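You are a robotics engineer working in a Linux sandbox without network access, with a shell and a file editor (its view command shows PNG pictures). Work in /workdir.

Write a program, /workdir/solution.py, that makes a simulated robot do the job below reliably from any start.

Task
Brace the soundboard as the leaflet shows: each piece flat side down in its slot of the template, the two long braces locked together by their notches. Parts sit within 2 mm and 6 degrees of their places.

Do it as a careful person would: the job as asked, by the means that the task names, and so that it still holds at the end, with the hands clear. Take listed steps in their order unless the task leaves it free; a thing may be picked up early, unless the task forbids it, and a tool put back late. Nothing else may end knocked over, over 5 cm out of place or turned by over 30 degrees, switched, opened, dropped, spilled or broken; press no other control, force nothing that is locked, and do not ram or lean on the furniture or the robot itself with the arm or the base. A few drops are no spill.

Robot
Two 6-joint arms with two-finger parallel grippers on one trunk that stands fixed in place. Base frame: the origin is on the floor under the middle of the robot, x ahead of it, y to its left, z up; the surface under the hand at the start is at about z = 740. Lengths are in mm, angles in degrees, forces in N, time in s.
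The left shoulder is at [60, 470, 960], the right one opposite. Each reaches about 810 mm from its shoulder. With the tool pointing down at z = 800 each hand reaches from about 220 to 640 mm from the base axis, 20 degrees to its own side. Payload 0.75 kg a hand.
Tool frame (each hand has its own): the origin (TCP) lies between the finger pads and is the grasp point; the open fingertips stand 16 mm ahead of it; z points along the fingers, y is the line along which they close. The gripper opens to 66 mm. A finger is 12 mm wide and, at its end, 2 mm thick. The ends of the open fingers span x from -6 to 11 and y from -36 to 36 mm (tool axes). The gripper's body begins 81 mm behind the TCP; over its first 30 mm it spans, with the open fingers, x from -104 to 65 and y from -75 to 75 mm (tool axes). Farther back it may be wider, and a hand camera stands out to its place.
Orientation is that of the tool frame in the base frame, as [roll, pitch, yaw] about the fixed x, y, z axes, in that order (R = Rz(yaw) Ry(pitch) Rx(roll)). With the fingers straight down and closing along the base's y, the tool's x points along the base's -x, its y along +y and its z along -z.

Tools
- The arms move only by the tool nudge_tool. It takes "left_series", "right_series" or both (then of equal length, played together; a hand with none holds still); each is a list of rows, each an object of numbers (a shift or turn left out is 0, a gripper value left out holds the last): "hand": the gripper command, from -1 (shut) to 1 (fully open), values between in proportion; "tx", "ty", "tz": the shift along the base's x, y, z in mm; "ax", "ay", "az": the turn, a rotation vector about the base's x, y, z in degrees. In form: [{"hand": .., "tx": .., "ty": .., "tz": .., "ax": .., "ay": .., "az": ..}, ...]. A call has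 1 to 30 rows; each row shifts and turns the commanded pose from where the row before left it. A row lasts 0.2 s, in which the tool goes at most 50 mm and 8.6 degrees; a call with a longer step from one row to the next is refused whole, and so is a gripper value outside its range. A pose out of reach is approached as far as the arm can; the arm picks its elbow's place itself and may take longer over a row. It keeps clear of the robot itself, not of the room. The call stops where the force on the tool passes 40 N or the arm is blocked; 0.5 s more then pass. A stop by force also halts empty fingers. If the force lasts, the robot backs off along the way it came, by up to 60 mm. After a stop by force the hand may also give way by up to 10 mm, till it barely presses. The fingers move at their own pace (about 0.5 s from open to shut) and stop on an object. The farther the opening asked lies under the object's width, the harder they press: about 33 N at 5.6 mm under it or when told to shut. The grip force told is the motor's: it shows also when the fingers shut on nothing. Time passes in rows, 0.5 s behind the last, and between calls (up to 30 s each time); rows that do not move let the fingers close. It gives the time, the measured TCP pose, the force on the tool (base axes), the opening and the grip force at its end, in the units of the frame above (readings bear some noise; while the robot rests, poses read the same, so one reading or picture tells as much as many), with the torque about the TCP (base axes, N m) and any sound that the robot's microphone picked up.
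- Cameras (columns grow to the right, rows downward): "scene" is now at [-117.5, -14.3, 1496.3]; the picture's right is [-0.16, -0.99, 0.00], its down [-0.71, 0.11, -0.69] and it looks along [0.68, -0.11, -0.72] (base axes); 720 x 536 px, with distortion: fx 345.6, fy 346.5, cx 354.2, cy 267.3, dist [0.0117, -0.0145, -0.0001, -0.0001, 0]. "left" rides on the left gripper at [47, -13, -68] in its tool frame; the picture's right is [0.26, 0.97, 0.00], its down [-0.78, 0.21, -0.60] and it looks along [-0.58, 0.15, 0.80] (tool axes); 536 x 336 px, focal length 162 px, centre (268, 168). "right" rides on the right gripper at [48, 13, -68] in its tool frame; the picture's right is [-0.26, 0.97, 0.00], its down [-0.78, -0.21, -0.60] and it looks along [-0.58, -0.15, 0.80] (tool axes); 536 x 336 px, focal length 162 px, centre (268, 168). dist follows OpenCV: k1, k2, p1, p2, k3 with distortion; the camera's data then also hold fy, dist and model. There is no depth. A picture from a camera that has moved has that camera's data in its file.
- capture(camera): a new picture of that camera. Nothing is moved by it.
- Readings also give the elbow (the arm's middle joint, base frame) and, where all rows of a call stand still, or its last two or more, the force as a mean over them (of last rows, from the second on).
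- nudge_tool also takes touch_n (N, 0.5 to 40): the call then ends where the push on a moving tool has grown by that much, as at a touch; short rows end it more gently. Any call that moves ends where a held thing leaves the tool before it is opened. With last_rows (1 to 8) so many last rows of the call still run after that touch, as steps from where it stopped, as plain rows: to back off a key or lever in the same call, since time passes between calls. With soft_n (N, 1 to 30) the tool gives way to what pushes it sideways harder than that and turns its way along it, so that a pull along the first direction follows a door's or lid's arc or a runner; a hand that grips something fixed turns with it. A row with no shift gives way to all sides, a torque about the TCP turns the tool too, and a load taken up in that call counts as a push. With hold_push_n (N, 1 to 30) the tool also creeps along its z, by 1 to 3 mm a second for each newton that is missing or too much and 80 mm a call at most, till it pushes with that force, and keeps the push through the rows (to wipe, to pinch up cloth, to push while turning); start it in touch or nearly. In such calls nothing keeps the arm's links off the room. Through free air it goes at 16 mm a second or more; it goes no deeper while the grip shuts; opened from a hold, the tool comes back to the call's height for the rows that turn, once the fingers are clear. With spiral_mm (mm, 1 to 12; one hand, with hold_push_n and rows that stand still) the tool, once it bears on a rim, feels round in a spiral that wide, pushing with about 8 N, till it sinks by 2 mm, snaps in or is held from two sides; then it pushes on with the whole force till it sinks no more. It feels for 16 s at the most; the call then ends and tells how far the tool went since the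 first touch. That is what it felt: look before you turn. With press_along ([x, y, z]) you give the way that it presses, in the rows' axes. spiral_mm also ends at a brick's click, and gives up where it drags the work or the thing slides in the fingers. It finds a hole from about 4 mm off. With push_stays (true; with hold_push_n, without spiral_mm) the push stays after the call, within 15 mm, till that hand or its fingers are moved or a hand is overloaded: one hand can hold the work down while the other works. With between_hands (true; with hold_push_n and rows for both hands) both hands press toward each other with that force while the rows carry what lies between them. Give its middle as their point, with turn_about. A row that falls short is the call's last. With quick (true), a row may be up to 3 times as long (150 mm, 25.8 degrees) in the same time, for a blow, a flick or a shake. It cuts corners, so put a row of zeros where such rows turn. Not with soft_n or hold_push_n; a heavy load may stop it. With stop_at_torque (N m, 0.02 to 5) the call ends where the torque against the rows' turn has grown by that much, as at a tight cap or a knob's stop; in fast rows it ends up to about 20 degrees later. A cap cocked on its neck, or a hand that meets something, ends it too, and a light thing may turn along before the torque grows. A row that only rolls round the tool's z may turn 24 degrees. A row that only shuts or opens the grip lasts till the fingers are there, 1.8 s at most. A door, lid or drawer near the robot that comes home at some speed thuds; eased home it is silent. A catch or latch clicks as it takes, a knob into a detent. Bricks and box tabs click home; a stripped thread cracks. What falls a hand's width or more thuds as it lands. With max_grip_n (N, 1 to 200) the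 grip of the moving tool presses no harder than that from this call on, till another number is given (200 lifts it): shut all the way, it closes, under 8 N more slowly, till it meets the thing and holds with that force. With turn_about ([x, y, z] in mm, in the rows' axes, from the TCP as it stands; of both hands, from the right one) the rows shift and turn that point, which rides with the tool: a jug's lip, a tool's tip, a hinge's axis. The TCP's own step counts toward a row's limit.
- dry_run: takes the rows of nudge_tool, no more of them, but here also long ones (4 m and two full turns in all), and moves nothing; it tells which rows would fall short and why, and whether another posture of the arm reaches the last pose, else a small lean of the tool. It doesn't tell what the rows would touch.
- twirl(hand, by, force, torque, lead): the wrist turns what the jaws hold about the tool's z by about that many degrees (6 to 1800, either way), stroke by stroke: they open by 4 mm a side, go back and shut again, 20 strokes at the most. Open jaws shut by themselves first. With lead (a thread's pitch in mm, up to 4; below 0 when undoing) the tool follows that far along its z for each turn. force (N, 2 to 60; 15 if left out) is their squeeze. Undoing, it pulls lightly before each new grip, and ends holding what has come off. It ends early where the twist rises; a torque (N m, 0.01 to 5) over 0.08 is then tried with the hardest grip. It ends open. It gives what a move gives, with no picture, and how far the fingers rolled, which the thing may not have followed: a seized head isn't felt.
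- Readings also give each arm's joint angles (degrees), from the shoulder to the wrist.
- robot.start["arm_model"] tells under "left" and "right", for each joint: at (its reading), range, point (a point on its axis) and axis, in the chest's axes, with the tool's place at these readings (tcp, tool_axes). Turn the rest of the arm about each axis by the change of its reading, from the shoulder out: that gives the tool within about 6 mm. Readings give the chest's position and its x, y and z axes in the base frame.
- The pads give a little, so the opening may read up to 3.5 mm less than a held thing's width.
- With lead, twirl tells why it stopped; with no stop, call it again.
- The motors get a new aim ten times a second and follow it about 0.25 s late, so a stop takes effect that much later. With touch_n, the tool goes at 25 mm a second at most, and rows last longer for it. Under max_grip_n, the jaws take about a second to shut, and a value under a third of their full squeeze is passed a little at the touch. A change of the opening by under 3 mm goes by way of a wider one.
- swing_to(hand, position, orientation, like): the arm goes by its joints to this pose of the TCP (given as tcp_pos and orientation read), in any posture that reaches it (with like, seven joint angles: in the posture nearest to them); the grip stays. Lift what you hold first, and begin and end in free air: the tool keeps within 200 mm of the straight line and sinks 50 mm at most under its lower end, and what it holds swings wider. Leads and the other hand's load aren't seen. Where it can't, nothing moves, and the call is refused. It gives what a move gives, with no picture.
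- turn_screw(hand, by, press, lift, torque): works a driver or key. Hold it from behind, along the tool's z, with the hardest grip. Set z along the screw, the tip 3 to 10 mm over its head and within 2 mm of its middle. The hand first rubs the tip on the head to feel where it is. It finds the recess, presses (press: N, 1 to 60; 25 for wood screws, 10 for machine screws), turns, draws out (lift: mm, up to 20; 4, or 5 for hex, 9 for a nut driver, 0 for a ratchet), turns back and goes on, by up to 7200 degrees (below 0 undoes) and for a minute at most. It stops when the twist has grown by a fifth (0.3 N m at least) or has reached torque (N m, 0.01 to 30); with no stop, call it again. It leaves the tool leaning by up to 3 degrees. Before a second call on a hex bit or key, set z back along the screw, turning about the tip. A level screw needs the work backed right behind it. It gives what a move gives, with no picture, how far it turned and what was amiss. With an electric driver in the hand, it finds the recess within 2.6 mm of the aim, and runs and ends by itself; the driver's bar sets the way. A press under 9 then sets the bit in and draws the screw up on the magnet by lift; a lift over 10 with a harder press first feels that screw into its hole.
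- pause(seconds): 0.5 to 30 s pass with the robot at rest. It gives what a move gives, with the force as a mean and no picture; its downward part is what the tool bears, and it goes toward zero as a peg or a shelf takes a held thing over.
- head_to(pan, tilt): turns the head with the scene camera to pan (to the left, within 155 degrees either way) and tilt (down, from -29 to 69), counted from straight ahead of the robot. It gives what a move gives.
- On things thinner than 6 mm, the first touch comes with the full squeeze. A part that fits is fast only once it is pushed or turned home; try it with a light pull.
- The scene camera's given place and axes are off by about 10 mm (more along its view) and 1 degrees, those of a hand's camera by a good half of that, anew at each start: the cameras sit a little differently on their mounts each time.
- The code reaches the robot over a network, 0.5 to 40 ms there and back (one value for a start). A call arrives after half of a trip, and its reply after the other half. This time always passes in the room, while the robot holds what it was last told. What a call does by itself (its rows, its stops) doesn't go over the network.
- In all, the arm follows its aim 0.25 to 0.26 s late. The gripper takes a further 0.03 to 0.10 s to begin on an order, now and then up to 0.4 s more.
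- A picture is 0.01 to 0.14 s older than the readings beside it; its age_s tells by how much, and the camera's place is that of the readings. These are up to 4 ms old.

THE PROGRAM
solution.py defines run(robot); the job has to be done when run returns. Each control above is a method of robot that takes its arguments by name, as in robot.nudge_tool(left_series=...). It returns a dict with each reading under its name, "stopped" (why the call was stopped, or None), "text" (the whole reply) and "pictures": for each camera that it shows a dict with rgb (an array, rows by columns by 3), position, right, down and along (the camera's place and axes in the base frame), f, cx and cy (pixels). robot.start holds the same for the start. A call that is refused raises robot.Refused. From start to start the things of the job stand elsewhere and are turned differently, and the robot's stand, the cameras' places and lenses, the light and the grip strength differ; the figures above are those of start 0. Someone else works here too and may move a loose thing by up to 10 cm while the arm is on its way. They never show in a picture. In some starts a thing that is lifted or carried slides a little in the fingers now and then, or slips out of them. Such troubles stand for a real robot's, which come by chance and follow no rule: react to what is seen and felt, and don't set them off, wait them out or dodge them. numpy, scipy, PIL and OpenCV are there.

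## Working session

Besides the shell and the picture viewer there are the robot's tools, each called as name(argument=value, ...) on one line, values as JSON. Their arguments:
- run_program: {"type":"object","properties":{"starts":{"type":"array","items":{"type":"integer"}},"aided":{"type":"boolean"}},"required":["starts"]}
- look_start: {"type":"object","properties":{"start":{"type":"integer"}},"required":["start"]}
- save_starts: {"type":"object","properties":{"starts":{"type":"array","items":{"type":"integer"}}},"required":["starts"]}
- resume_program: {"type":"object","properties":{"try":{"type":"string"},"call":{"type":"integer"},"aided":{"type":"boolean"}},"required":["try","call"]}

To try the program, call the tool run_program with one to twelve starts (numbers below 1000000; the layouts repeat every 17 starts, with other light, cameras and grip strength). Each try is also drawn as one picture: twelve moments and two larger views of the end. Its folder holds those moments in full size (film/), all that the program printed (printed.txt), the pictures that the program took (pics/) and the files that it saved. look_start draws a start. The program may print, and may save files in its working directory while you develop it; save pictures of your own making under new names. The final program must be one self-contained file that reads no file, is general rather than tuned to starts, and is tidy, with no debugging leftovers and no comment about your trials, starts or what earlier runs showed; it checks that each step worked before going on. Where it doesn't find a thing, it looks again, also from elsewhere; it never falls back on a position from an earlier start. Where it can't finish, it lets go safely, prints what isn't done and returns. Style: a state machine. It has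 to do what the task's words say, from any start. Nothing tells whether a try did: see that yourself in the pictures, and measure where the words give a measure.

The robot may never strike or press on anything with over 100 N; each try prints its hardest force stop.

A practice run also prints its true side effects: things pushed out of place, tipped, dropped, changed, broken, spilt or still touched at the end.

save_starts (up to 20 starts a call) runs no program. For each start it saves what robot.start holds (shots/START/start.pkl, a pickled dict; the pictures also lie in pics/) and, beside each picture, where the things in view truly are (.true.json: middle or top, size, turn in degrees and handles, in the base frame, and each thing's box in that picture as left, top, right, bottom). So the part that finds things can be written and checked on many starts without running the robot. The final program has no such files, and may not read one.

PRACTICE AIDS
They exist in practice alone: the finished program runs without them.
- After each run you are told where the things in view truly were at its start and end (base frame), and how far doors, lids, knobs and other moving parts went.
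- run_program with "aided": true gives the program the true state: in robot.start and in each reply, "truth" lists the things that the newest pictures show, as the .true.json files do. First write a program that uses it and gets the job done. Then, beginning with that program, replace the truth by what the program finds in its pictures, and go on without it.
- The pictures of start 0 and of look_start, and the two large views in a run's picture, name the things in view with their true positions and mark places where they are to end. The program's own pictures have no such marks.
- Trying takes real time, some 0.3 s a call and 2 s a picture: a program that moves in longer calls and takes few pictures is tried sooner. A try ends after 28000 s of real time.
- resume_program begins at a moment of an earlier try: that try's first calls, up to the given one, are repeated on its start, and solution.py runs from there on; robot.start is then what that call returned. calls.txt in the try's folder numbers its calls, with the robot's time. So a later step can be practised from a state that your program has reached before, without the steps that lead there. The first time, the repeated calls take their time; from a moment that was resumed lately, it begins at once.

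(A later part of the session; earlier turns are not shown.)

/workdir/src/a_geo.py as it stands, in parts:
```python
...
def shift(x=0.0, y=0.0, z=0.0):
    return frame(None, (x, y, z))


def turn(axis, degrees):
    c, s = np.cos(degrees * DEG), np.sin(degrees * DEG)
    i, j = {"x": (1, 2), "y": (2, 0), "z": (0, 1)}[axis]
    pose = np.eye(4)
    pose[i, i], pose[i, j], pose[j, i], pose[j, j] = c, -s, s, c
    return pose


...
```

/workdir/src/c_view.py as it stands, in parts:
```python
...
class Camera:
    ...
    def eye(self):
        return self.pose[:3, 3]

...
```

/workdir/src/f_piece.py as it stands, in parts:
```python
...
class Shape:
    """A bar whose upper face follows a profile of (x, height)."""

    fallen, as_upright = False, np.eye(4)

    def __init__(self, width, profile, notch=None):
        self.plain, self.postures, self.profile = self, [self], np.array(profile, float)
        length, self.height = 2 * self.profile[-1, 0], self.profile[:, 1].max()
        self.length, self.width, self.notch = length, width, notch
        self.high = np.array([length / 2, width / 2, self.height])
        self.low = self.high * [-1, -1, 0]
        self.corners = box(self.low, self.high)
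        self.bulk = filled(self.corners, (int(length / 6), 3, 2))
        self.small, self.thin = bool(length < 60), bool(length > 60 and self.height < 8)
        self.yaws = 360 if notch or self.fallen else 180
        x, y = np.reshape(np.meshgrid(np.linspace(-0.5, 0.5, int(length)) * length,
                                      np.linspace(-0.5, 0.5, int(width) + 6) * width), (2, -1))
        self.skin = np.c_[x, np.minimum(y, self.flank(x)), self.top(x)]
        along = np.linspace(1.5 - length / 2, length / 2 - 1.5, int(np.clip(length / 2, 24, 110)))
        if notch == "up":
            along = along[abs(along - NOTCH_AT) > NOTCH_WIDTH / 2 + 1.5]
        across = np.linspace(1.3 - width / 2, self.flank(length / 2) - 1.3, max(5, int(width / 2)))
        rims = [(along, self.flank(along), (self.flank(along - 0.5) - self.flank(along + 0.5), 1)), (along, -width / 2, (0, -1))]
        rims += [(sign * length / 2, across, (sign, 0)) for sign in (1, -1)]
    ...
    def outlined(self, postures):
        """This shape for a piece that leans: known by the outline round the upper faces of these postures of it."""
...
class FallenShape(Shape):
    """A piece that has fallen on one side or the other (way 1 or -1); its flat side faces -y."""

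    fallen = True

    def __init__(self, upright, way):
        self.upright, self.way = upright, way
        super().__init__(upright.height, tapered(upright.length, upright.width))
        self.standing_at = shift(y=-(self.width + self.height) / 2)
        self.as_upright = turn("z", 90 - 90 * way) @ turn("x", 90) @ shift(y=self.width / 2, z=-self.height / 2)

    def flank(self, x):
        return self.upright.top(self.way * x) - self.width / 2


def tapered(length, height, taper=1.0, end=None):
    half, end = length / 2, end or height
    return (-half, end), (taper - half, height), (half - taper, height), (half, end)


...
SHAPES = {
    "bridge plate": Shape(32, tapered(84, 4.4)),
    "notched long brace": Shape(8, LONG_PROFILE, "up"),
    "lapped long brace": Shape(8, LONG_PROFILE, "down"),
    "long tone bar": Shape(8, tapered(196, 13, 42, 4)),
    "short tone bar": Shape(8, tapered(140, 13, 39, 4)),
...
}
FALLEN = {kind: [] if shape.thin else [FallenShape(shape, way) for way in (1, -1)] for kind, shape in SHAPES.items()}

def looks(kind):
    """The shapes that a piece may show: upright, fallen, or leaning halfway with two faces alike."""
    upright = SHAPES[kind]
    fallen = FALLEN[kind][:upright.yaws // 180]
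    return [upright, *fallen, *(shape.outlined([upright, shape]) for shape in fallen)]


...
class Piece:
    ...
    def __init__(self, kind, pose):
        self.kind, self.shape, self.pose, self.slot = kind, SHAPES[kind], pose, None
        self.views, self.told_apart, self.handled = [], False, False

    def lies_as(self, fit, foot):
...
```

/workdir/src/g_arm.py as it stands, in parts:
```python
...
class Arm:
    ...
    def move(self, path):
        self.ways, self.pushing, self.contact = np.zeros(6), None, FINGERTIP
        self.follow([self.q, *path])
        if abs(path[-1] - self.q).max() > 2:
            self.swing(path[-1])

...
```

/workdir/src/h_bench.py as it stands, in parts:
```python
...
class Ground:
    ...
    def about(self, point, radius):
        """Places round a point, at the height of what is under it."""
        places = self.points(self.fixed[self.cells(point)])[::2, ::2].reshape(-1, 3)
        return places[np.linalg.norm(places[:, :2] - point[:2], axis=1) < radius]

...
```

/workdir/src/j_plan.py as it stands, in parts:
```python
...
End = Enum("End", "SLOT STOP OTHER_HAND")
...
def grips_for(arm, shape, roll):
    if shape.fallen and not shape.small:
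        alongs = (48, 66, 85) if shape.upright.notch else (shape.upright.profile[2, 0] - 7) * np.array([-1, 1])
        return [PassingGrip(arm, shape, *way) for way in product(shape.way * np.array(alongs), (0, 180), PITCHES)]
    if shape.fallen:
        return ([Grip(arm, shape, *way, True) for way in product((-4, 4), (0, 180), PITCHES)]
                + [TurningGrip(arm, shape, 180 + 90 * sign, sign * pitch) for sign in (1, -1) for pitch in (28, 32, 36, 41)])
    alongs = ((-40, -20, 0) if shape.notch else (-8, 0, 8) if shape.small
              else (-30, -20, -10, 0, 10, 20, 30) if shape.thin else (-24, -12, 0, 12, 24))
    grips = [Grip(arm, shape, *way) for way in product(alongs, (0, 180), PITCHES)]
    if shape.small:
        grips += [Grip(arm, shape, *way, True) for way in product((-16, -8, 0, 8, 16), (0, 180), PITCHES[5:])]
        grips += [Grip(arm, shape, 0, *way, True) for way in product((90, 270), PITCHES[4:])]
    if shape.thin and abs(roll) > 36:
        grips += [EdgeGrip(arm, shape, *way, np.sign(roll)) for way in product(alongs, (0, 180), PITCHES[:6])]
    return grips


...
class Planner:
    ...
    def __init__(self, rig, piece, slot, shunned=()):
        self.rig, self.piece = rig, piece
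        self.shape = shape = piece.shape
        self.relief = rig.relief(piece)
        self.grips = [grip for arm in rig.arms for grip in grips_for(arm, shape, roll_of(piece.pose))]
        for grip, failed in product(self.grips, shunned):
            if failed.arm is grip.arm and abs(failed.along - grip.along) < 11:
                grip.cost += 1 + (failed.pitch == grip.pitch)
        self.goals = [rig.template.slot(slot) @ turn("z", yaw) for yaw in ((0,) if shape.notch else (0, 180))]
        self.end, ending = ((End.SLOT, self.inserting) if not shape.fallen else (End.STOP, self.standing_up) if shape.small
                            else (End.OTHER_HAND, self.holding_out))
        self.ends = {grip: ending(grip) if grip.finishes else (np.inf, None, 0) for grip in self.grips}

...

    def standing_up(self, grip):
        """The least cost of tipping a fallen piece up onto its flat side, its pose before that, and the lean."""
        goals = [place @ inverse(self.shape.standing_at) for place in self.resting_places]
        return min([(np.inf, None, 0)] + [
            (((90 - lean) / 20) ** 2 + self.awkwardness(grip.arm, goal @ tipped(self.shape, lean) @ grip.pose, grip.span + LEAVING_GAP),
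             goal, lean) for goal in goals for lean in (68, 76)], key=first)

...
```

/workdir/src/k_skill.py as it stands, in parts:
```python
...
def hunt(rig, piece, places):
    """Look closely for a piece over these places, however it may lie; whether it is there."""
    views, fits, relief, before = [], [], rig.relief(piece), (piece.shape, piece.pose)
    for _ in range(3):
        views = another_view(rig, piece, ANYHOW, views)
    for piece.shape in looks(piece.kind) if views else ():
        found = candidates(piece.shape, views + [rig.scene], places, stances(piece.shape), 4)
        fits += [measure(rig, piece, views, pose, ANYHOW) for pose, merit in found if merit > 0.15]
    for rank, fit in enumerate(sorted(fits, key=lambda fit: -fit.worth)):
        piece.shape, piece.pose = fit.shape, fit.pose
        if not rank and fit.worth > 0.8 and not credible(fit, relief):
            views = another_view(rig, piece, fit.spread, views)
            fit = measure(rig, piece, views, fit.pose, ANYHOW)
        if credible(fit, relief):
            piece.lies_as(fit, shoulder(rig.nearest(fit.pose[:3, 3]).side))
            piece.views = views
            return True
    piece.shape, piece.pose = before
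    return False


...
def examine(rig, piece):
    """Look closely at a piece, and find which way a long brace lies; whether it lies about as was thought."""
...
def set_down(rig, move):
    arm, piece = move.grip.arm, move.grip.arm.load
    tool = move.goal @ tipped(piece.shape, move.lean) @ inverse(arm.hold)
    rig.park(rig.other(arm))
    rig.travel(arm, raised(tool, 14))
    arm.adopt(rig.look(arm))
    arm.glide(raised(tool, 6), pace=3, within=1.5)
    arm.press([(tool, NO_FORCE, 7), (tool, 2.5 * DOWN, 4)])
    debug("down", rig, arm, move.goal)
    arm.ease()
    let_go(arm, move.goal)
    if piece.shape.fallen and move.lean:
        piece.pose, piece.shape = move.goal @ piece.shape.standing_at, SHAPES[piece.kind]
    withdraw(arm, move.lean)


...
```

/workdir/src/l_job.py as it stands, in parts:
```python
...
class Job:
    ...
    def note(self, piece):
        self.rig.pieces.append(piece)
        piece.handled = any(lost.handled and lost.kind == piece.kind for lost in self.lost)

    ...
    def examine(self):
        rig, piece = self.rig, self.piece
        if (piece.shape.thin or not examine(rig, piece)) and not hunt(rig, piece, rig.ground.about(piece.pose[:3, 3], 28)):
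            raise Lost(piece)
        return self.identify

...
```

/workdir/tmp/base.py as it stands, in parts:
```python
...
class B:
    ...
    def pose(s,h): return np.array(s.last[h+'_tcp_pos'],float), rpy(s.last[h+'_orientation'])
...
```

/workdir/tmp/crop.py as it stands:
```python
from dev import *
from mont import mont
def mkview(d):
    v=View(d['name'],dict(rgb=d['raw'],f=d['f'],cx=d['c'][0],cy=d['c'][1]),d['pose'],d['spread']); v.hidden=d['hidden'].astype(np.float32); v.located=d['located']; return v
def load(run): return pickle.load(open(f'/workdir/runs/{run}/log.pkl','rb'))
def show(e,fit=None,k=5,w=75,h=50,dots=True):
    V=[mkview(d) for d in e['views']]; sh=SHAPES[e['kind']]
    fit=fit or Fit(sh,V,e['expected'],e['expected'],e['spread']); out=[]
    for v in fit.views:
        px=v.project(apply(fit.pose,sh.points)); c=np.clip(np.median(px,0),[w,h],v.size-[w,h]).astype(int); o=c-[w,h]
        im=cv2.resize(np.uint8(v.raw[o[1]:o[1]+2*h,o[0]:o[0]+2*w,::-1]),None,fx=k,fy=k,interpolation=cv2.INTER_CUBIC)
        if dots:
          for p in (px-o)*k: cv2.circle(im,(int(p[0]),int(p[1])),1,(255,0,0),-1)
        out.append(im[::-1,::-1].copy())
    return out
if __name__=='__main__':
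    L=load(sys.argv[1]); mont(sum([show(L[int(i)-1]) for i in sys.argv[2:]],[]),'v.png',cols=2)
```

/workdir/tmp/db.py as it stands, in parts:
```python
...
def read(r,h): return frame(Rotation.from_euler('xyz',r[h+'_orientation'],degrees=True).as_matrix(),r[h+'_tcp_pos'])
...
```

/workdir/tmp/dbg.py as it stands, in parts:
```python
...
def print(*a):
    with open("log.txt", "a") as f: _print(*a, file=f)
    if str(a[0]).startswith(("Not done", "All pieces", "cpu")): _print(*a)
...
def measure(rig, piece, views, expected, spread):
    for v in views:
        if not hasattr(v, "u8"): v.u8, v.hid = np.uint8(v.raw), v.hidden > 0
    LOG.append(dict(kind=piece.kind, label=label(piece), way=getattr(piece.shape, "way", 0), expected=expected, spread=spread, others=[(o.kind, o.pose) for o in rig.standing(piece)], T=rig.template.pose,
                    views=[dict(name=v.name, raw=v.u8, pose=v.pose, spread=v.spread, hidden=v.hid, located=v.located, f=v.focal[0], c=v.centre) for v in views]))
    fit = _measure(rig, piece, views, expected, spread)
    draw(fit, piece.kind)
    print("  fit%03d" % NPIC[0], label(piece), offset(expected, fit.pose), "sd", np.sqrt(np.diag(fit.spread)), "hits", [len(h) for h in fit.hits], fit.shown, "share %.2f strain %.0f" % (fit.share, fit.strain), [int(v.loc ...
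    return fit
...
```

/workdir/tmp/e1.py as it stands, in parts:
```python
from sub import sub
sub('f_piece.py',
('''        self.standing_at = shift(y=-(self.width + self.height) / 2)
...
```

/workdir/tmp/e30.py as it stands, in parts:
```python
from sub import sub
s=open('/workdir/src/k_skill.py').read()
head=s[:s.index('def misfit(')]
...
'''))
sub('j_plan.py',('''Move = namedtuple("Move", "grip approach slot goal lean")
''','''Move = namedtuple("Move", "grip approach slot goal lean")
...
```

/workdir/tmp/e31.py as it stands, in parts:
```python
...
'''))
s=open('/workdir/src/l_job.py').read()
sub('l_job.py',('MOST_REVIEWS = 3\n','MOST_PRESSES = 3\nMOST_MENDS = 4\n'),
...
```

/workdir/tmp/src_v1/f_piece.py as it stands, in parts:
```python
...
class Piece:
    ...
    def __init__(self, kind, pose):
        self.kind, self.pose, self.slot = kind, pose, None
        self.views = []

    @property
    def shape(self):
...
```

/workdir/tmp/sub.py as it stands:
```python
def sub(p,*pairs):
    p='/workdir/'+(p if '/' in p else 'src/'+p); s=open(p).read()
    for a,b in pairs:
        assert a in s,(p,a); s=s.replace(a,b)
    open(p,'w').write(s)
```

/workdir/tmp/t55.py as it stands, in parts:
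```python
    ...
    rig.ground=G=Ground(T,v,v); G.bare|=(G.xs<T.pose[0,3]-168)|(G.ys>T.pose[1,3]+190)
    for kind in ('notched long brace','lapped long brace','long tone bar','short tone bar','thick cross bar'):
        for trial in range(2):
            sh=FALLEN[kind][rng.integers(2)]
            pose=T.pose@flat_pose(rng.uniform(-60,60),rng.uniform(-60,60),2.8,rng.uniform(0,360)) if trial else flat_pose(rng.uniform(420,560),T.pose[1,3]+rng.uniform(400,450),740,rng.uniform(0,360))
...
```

View /workdir/tmp/v.png

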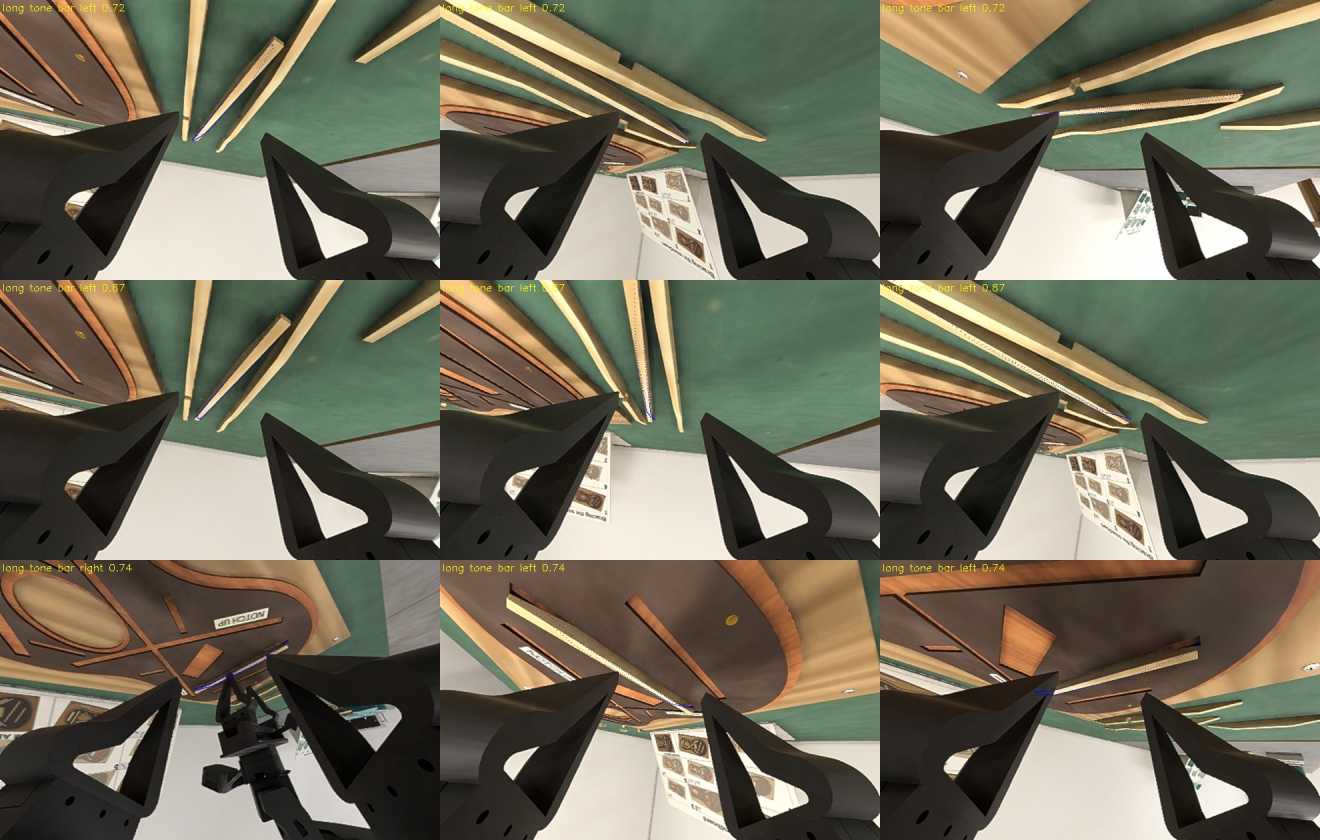

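```bash
cd /workdir/tmp; cat > e41.py <<'E'
from sub import sub
sub('f_piece.py',
('''    fallen = True

    def __init__(self, upright, way):''','''    fallen, tipping_leans = True, (68, 76)

    def __init__(self, upright, way):'''),
('''def tapered(length''','''class OverturnedShape(Shape):
    """A piece that lies flat side up."""

    fallen, tipping_leans = True, (-45, 45)

    def __init__(self, upright):
        super().__init__(upright.width, tapered(upright.length, upright.height))
        self.standing_at, self.as_upright = np.eye(4), turn("x", 180) @ shift(z=-self.height)


def tapered(length'''),
('''        self.yaws = 360 if notch or self.fallen else 180
''','''        self.yaws = 360 if notch or self.on_side else 180
'''),
('    fallen, as_upright = False, np.eye(4)','    fallen, on_side, as_upright = False, False, np.eye(4)'),
('    fallen, tipping_leans = True, (68, 76)','    fallen, on_side, tipping_leans = True, True, (68, 76)'),
('''FALLEN = {kind: [] if shape.thin else [FallenShape(shape, way) for way in (1, -1)] for kind, shape in SHAPES.items()}''',
'''FALLEN = {kind: [] if shape.thin else [FallenShape(shape, 1), FallenShape(shape, -1), OverturnedShape(shape)]
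          for kind, shape in SHAPES.items()}'''),
('''upright, fallen, or leaning halfway with two faces alike."""''','''upright, on its side, overturned, or leaning halfway with two faces alike."""'''),
('''    fallen = FALLEN[kind][:upright.yaws // 180]
    return [upright, *fallen, *(shape.outlined([upright, shape]) for shape in fallen)]''',
'''    sides = FALLEN[kind][:upright.yaws // 180]
    return [upright, *sides, *FALLEN[kind][2:], *(shape.outlined([upright, shape]) for shape in sides)]'''),
('''        self.views, self.told_apart, self.handled = [], False, False
''','''        self.views = []
        self.told_apart = self.handled = self.tumbled = False
'''),
)
sub('j_plan.py',
('''    if shape.fallen and not shape.small:
''','''    if shape.on_side and not shape.small:
'''),
('''    if shape.fallen:
        return ([Grip''','''    if shape.on_side:
        return ([Grip'''),
('''        self.end, ending = ((End.SLOT, self.inserting) if not shape.fallen else (End.STOP, self.standing_up) if shape.small
                            else (End.OTHER_HAND, self.holding_out))
''','''        self.end, ending = ((End.OTHER_HAND, self.holding_out) if shape.on_side and not shape.small
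                            else (End.STOP, self.tipping_over) if shape.fallen else (End.SLOT, self.inserting))
'''),
('''    def standing_up(self, grip):
        """The least cost of tipping a fallen piece up onto its flat side, its pose before that, and the lean."""''',
'''    def tipping_over(self, grip):
        """The least cost of tipping a fallen piece onto its next face, its pose before that, and the lean."""'''),
('(((90 - lean) / 20) ** 2','(((90 - abs(lean)) / 20) ** 2'),
('for lean in (68, 76)]','for lean in self.shape.tipping_leans]'),
)
sub('k_skill.py',
('''        piece.pose, piece.shape = move.goal @ piece.shape.standing_at, SHAPES[piece.kind]
''','''        piece.pose, piece.shape, piece.tumbled = move.goal @ piece.shape.standing_at, SHAPES[piece.kind], True
'''),
('''            piece.views = views
            return True
''','''            piece.views, piece.tumbled = views, False
            return True
'''))
sub('l_job.py',
('        piece.handled = any(lost','        piece.handled = piece.tumbled = any(lost'),
('''        if (piece.shape.thin or not examine(rig, piece)) and not hunt(rig, piece, rig.ground.about(piece.pose[:3, 3], 28)):
''','''        as_thought = not (piece.shape.thin or piece.tumbled) and examine(rig, piece)
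        if not as_thought and not hunt(rig, piece, rig.ground.about(piece.pose[:3, 3], 28)):
'''))
E
python e41.py
python - <<'E'
s=open('/workdir/tmp/dbg.py').read()
s=s.replace('''v.u8, v.hid = np.uint8(v.raw), v.hidden > 0''','''v.u8, v.hid = cv2.imencode(".jpg", np.uint8(v.raw), [cv2.IMWRITE_JPEG_QUALITY, 98, cv2.IMWRITE_JPEG_SAMPLING_FACTOR, cv2.IMWRITE_JPEG_SAMPLING_FACTOR_444])[1], cv2.imencode(".png", np.uint8(v.hidden > 0))[1]''')
open('/workdir/tmp/dbg.py','w').write(s)
s=open('/workdir/tmp/crop.py').read()
s=s.replace('''def mkview(d):
''','''def mkview(d):
    if d['raw'].ndim<3: d=dict(d,raw=cv2.imdecode(d['raw'],1),hidden=cv2.imdecode(d['hidden'],0))
''')
open('/workdir/tmp/crop.py','w').write(s)
import cv2,numpy as np
print(cv2.imencode(".jpg", np.zeros((9,9,3),np.uint8), [cv2.IMWRITE_JPEG_QUALITY, 98, cv2.IMWRITE_JPEG_SAMPLING_FACTOR, cv2.IMWRITE_JPEG_SAMPLING_FACTOR_444])[1].shape)
E
sed -e "s/FALLEN\[kind\]\[rng.integers(2)\]/FALLEN[kind][2]/; s/'thick cross bar')/'finger brace')/" t55.py > t56.py; timeout 500 python t56.py 3 | cut -c1-100
grep -h CHECK ../runs/022_start1{36,37,38,39,40,43,45,46,50}/log.txt | sed -E 's/.*CHECK ([a-z ]+) side.*blur (\S+) share (\S+) .*/\3 \2 \1/' | awk '$2<0.75' | sort -n | head -8
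```

```text
(636,)
3 notched l l a0 h0 p0 STOP x312 c6.2 1s
3 notched l r a24 h180 p10 STOP x312 c6.8 1s
3 lapped lo l a0 h180 p10 STOP x312 c6.5 1s
3 lapped lo r a0 h180 p10 STOP x312 c6.3 1s
3 long tone l a0 h0 p0 STOP x312 c6.2 1s
3 long tone r a0 h0 p10 STOP x313 c7.7 1s
3 short ton l a0 h0 p0 STOP x312 c6.2 1s
3 short ton r a0 h180 p10 STOP x312 c7.4 1s
0.86 0.35 thick cross bar
0.92 0.53 thick cross bar
0.93 0.36 finger brace
0.93 0.59 lapped long brace
0.94 0.39 lapped long brace
0.94 0.63 thick cross bar
0.95 0.38 thick cross bar
0.95 0.41 thick cross barTraceback (most recent call last):
  File "/workdir/tmp/t56.py", line 15, in <module>
    c,m=Planner(rig,p,kind).best()
        ~~~~~~~^^^^^^^^^^^^
  File "<string>", line 1669, in __init__
  File "<string>", line 428, in slot
  File "<string>", line 332, in slot_pose
KeyError: 'finger brace'
```

```bash
cd /workdir; ls; ls src tmp | head -150; wc -l src/*.py
```

```text
pics
runs
shots
solution.py
src
start0
tmp
src:
a_geo.py
b_kin.py
c_view.py
d_template.py
e_solid.py
f_piece.py
g_arm.py
h_bench.py
i_rig.py
j_plan.py
k_skill.py
l_job.py

tmp:
CAL.pkl
TP.pkl
V.pkl
V4.pkl
VM.pkl
a.txt
b.txt
base.py
build.sh
c2.py
cam.py
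crop.py
db.py
dbg.py
dev.py
e1.py
e2.py
e3.py
e30.py
e31.py
e40.py
e41.py
e5.py
e6.py
exp1.py
exp2.py
exp3.py
exp4.py
exp5.py
exp6.py
exp7.py
exp8.py
g.py
kin.py
lap.py
lean.py
lean2.py
lf.pkl
lg.sh
m1.py
mont.py
off.py
only.sh
pic.py
pt.py
seg.py
sheet.py
sheet0.png
sheet1.png
sheet2.png
src_v1
src_v2
src_v3
src_v4
src_v5
src_v6
sub.py
t1.py
t10.py
t11.py
t12.py
t13.py
t14.py
t15.py
t16.py
t17.py
t18.py
t19.py
t2.py
t20.py
t21.py
t22.py
t22b.py
t23.py
t24.py
t25.py
t26.py
t3.py
t30.py
t32.py
t33.py
t34.py
t35.py
t4.py
t40.py
t41.py
t42.py
t43.py
t44.py
t45.py
t5.py
t50.py
t51.py
t52.py
t53.py
t54.py
t55.py
t56.py
t6.py
t7.py
t8.py
t9.py
tb.py
tb2.py
v.png
v2.png
   109 src/a_geo.py
    46 src/b_kin.py
   141 src/c_view.py
   208 src/d_template.py
    99 src/e_solid.py
   282 src/f_piece.py
   292 src/g_arm.py
   159 src/h_bench.py
   191 src/i_rig.py
   289 src/j_plan.py
   410 src/k_skill.py
   240 src/l_job.py
  2466 total
```

```bash
cd /workdir; cat src/l_job.py
```

```text
# ----------------------------------------------------------------------------
# The job, as a state machine: each state does one step and names the next
# ----------------------------------------------------------------------------

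MOST_EFFORT = 24
MOST_ATTEMPTS = 4
MOST_PRESSES = 2
MOST_MENDS = 4
GLANCES = ((0, 50), (-25, 45), (25, 45), (0, 35))


class Job:
    def __init__(self, robot):
        self.rig = Rig(robot)
        self.piece = self.move = self.touching = self.goal = None
        self.effort = self.attempts = self.presses = self.mends = 0
        self.shunned, self.lost = [], []

    def run(self):
        state = self.prepare
        while state:
            try:
                state = state()
            except (Trouble, np.linalg.LinAlgError) as trouble:
                print(f"Setback: {trouble}")
                self.effort += 1
                if isinstance(trouble, Lost) and self.piece in self.rig.standing():
                    self.forget(self.piece)
                state = self.recover if self.effort < MOST_EFFORT + 6 else None
        print("Not done: " + ", ".join(self.open_slots()) if self.open_slots() else "All pieces are in their slots.")

    def open_slots(self):
        return [name for name in SLOTS if all(piece.slot != name for piece in self.rig.pieces)]

    def forget(self, piece):
        self.rig.pieces.remove(piece)
        self.lost.append(piece)

    def note(self, piece):
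        self.rig.pieces.append(piece)
        piece.handled = piece.tumbled = any(lost.handled and lost.kind == piece.kind for lost in self.lost)

    def unexplained(self):
        places = self.rig.ground.places()
        for piece in self.rig.pieces:
            places = beside(piece, places)
        return places

    def missing(self):
        kinds = Counter(kind for kind, *_ in SLOTS.values()) - Counter(piece.kind for piece in self.rig.pieces)
        return list(kinds.elements())

    def take_stock(self):
        for piece in survey(self.rig.scene, self.missing(), self.unexplained()):
            if all(norm((piece.pose - lost.pose)[:2, 3]) > 12 for lost in self.lost):
                self.note(piece)

    def pinned(self):
        """Whether the piece is the notched brace, with the lapped one lying across it."""
        lapped = self.rig.long_brace("down")
        return (self.piece.shape.notch == "up" and lapped is not None
                and norm(apply(self.piece.pose - lapped.pose, (NOTCH_AT, 0, 0))) < 20)

    def stays(self, piece, views):
        """Whether a piece still lies well in its slot; if not, it is the next to be seen to."""
        slot, piece.slot = piece.slot, None
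        others, self.piece = self.piece, piece
        if seated(self.rig, piece, piece.pose, views, 5.5):
            piece.slot, self.piece = slot, others
            return True
        print(f"Setback: the {piece.kind} has left its slot")
        self.mends, self.presses = self.mends + 1, 0
        return False

    # The states

    def prepare(self):
        rig = self.rig
        if not rig.look_over_bench():
            pan, tilt = GLANCES[self.effort % len(GLANCES)]
            rig.call("head_to", pan=pan, tilt=tilt)
            raise Trouble("the template doesn't show")
        self.take_stock()
        for arm in rig.arms:
            rig.calibrate(arm)
        return self.survey

    def survey(self):
        self.piece = None
        self.rig.look_over_bench()
        self.take_stock()
        return self.choose if self.open_slots() else self.review

    def choose(self):
        """Of the pieces for the next slot, one that has been moved already, or else the handiest."""
        rig, slot = self.rig, self.open_slots()[0]
        pieces = [piece for piece in rig.pieces if piece.kind == SLOTS[slot][0] and not piece.slot]
        if not pieces or (SLOTS[slot][0] in self.missing() and any(piece.handled for piece in self.lost)):
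            return self.search
        pieces = [piece for piece in pieces if piece.handled] or pieces
        self.piece = min(pieces, key=lambda piece: Planner(rig, piece, slot).best()[0]) if pieces[1:] else pieces[0]
        return self.examine

    def search(self):
        kind, found = SLOTS[self.open_slots()[0]][0], list(heaps(self.unexplained()))
        if self.lost:
            found.sort(key=lambda places: np.linalg.norm(places - self.lost[-1].pose[:3, 3], axis=1).min())
        for places in found:
            x, y = np.linalg.eigh(np.cov(places[:, :2].T))[1][:, 1]
            piece = Piece(kind, flat_pose(*places.mean(0), np.arctan2(y, x) / DEG))
            if hunt(self.rig, piece, places):
                self.note(piece)
                self.piece, self.lost = piece, [lost for lost in self.lost if not lost.handled]
                return self.identify
        self.effort += 6
        raise Trouble(f"the {kind} isn't to be found")

    def examine(self):
        rig, piece = self.rig, self.piece
        as_thought = not (piece.shape.thin or piece.tumbled) and examine(rig, piece)
        if not as_thought and not hunt(rig, piece, rig.ground.about(piece.pose[:3, 3], 28)):
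            raise Lost(piece)
        return self.identify

    def identify(self):
        if self.piece.shape.notch and not any(piece.told_apart for piece in self.rig.pieces):
            tell_apart(self.rig, self.piece)
        return self.plan if self.piece.kind == SLOTS[self.open_slots()[0]][0] else self.choose

    def plan(self):
        self.effort += 1
        if self.effort > MOST_EFFORT or self.mends > MOST_MENDS:
            return self.finish
        planner = Planner(self.rig, self.piece, self.open_slots()[0], self.shunned)
        self.touching, self.move = planner.touching(), planner.best()[1]
        if self.touching and (self.presses < MOST_PRESSES or not self.move):
            return self.press
        if self.pinned():
            self.piece = self.rig.long_brace("down")
            self.piece.slot, self.move = None, Planner(self.rig, self.piece, self.piece.kind).aside()
        if not self.move:
            self.forget(self.piece)
            raise Trouble(f"no hand can bring the {self.piece.kind} to its slot")
        return self.take

    def press(self):
        self.presses += 1
        self.goal = self.touching[0]
        press_home(self.rig, self.piece, *self.touching)
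        return self.check

    def take(self):
        self.shunned.append(self.move.grip)
        take(self.rig, self.piece, self.move)
        self.shunned.pop()
        self.piece.handled, self.attempts, self.presses = True, 0, 0
        return self.carry

    def carry(self):
        self.goal = self.move.goal
        return {End.SLOT: self.insert, End.STOP: self.set_down, End.OTHER_HAND: self.hand_over}[self.move.end]

    def hand_over(self):
        self.move = hand_over(self.rig, self.move, self.open_slots()[0])
        return self.carry

    def set_down(self):
        set_down(self.rig, self.move)
        return self.survey

    def insert(self):
        self.attempts += 1
        Insertion(self.rig, self.move, self.attempts - 1).run()
        return self.check

    def check(self):
        rig, piece = self.rig, self.piece
        views = [rig.look(arm) for arm in rig.arms]
        if not seated(rig, piece, self.goal, views, 5.5 if self.presses else 3.5):
            print(f"Setback: the {piece.kind} isn't seated")
            if piece.shape.thin and not self.presses:
                self.shunned.append(self.move.grip)
            if piece.shape.notch == "down":
                self.stays(rig.long_brace("up"), piece.views)
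            return self.plan
        piece.slot, troubled = self.open_slots()[0], self.effort > 4
        self.effort, self.presses, self.shunned, self.lost = 0, 0, [], []
        return self.review if troubled else self.survey

    def review(self):
        """Make sure that nothing has been knocked out of its slot."""
        rig = self.rig
        views = [view for arm in rig.arms for view in rig.tour(arm, OVERVIEWS)]
        if not all(self.stays(piece, views) for slot in SLOTS for piece in rig.pieces if piece.slot == slot):
            return self.plan
        return self.survey if self.open_slots() else self.finish

    def recover(self):
        """Lift the hands off the work, and go on from what they hold."""
        rig = self.rig
        for arm in sorted(rig.arms, key=lambda arm: not arm.load):
            if arm.load and not arm.grips():
                arm.load.pose = arm.pose @ arm.hold
                self.forget(arm.load)
                arm.load = None
            if not arm.load and arm.reading("grasp_force") > 5:
                arm.set_fingers(arm.opening + 7)
            if arm.pose[2, 3] < FLOOR_Z + 45:
                arm.rise(22)
            if not arm.load:
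                arm.set_fingers(FULLY_OPEN)
        if any(arm.load for arm in rig.arms):
            again = self.move.end is End.SLOT and self.attempts < MOST_ATTEMPTS and self.effort < MOST_EFFORT
            return self.insert if again else self.put_aside
        if self.effort > MOST_EFFORT:
            return self.finish
        return self.survey if all(arm.fingertips for arm in rig.arms) else self.prepare

    def put_aside(self):
        """Set down a piece that doesn't go in from this grip; at worst, right where it is."""
        rig, arm = self.rig, self.move.grip.arm
        self.shunned.append(self.move.grip)
        move = self.move.end is not End.STOP and Planner(rig, self.piece, self.open_slots()[0], self.shunned).aside(self.move)
        if not move:
            pose, relief = arm.pose @ arm.hold, rig.relief()
            pose = flat_pose(*pose[:3, 3], yaw_of(pose))
            height = relief.over(relief.known, apply(pose, self.piece.shape.bulk)).min()
            move = self.move._replace(end=End.STOP, goal=raised(pose, -height))
        self.move = move
        return self.set_down

    def finish(self):
        self.effort = max(self.effort, MOST_EFFORT + 1)
        for arm in self.rig.arms:
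            self.rig.park(arm)
        return None


def run(robot):
    Job(robot).run()
```

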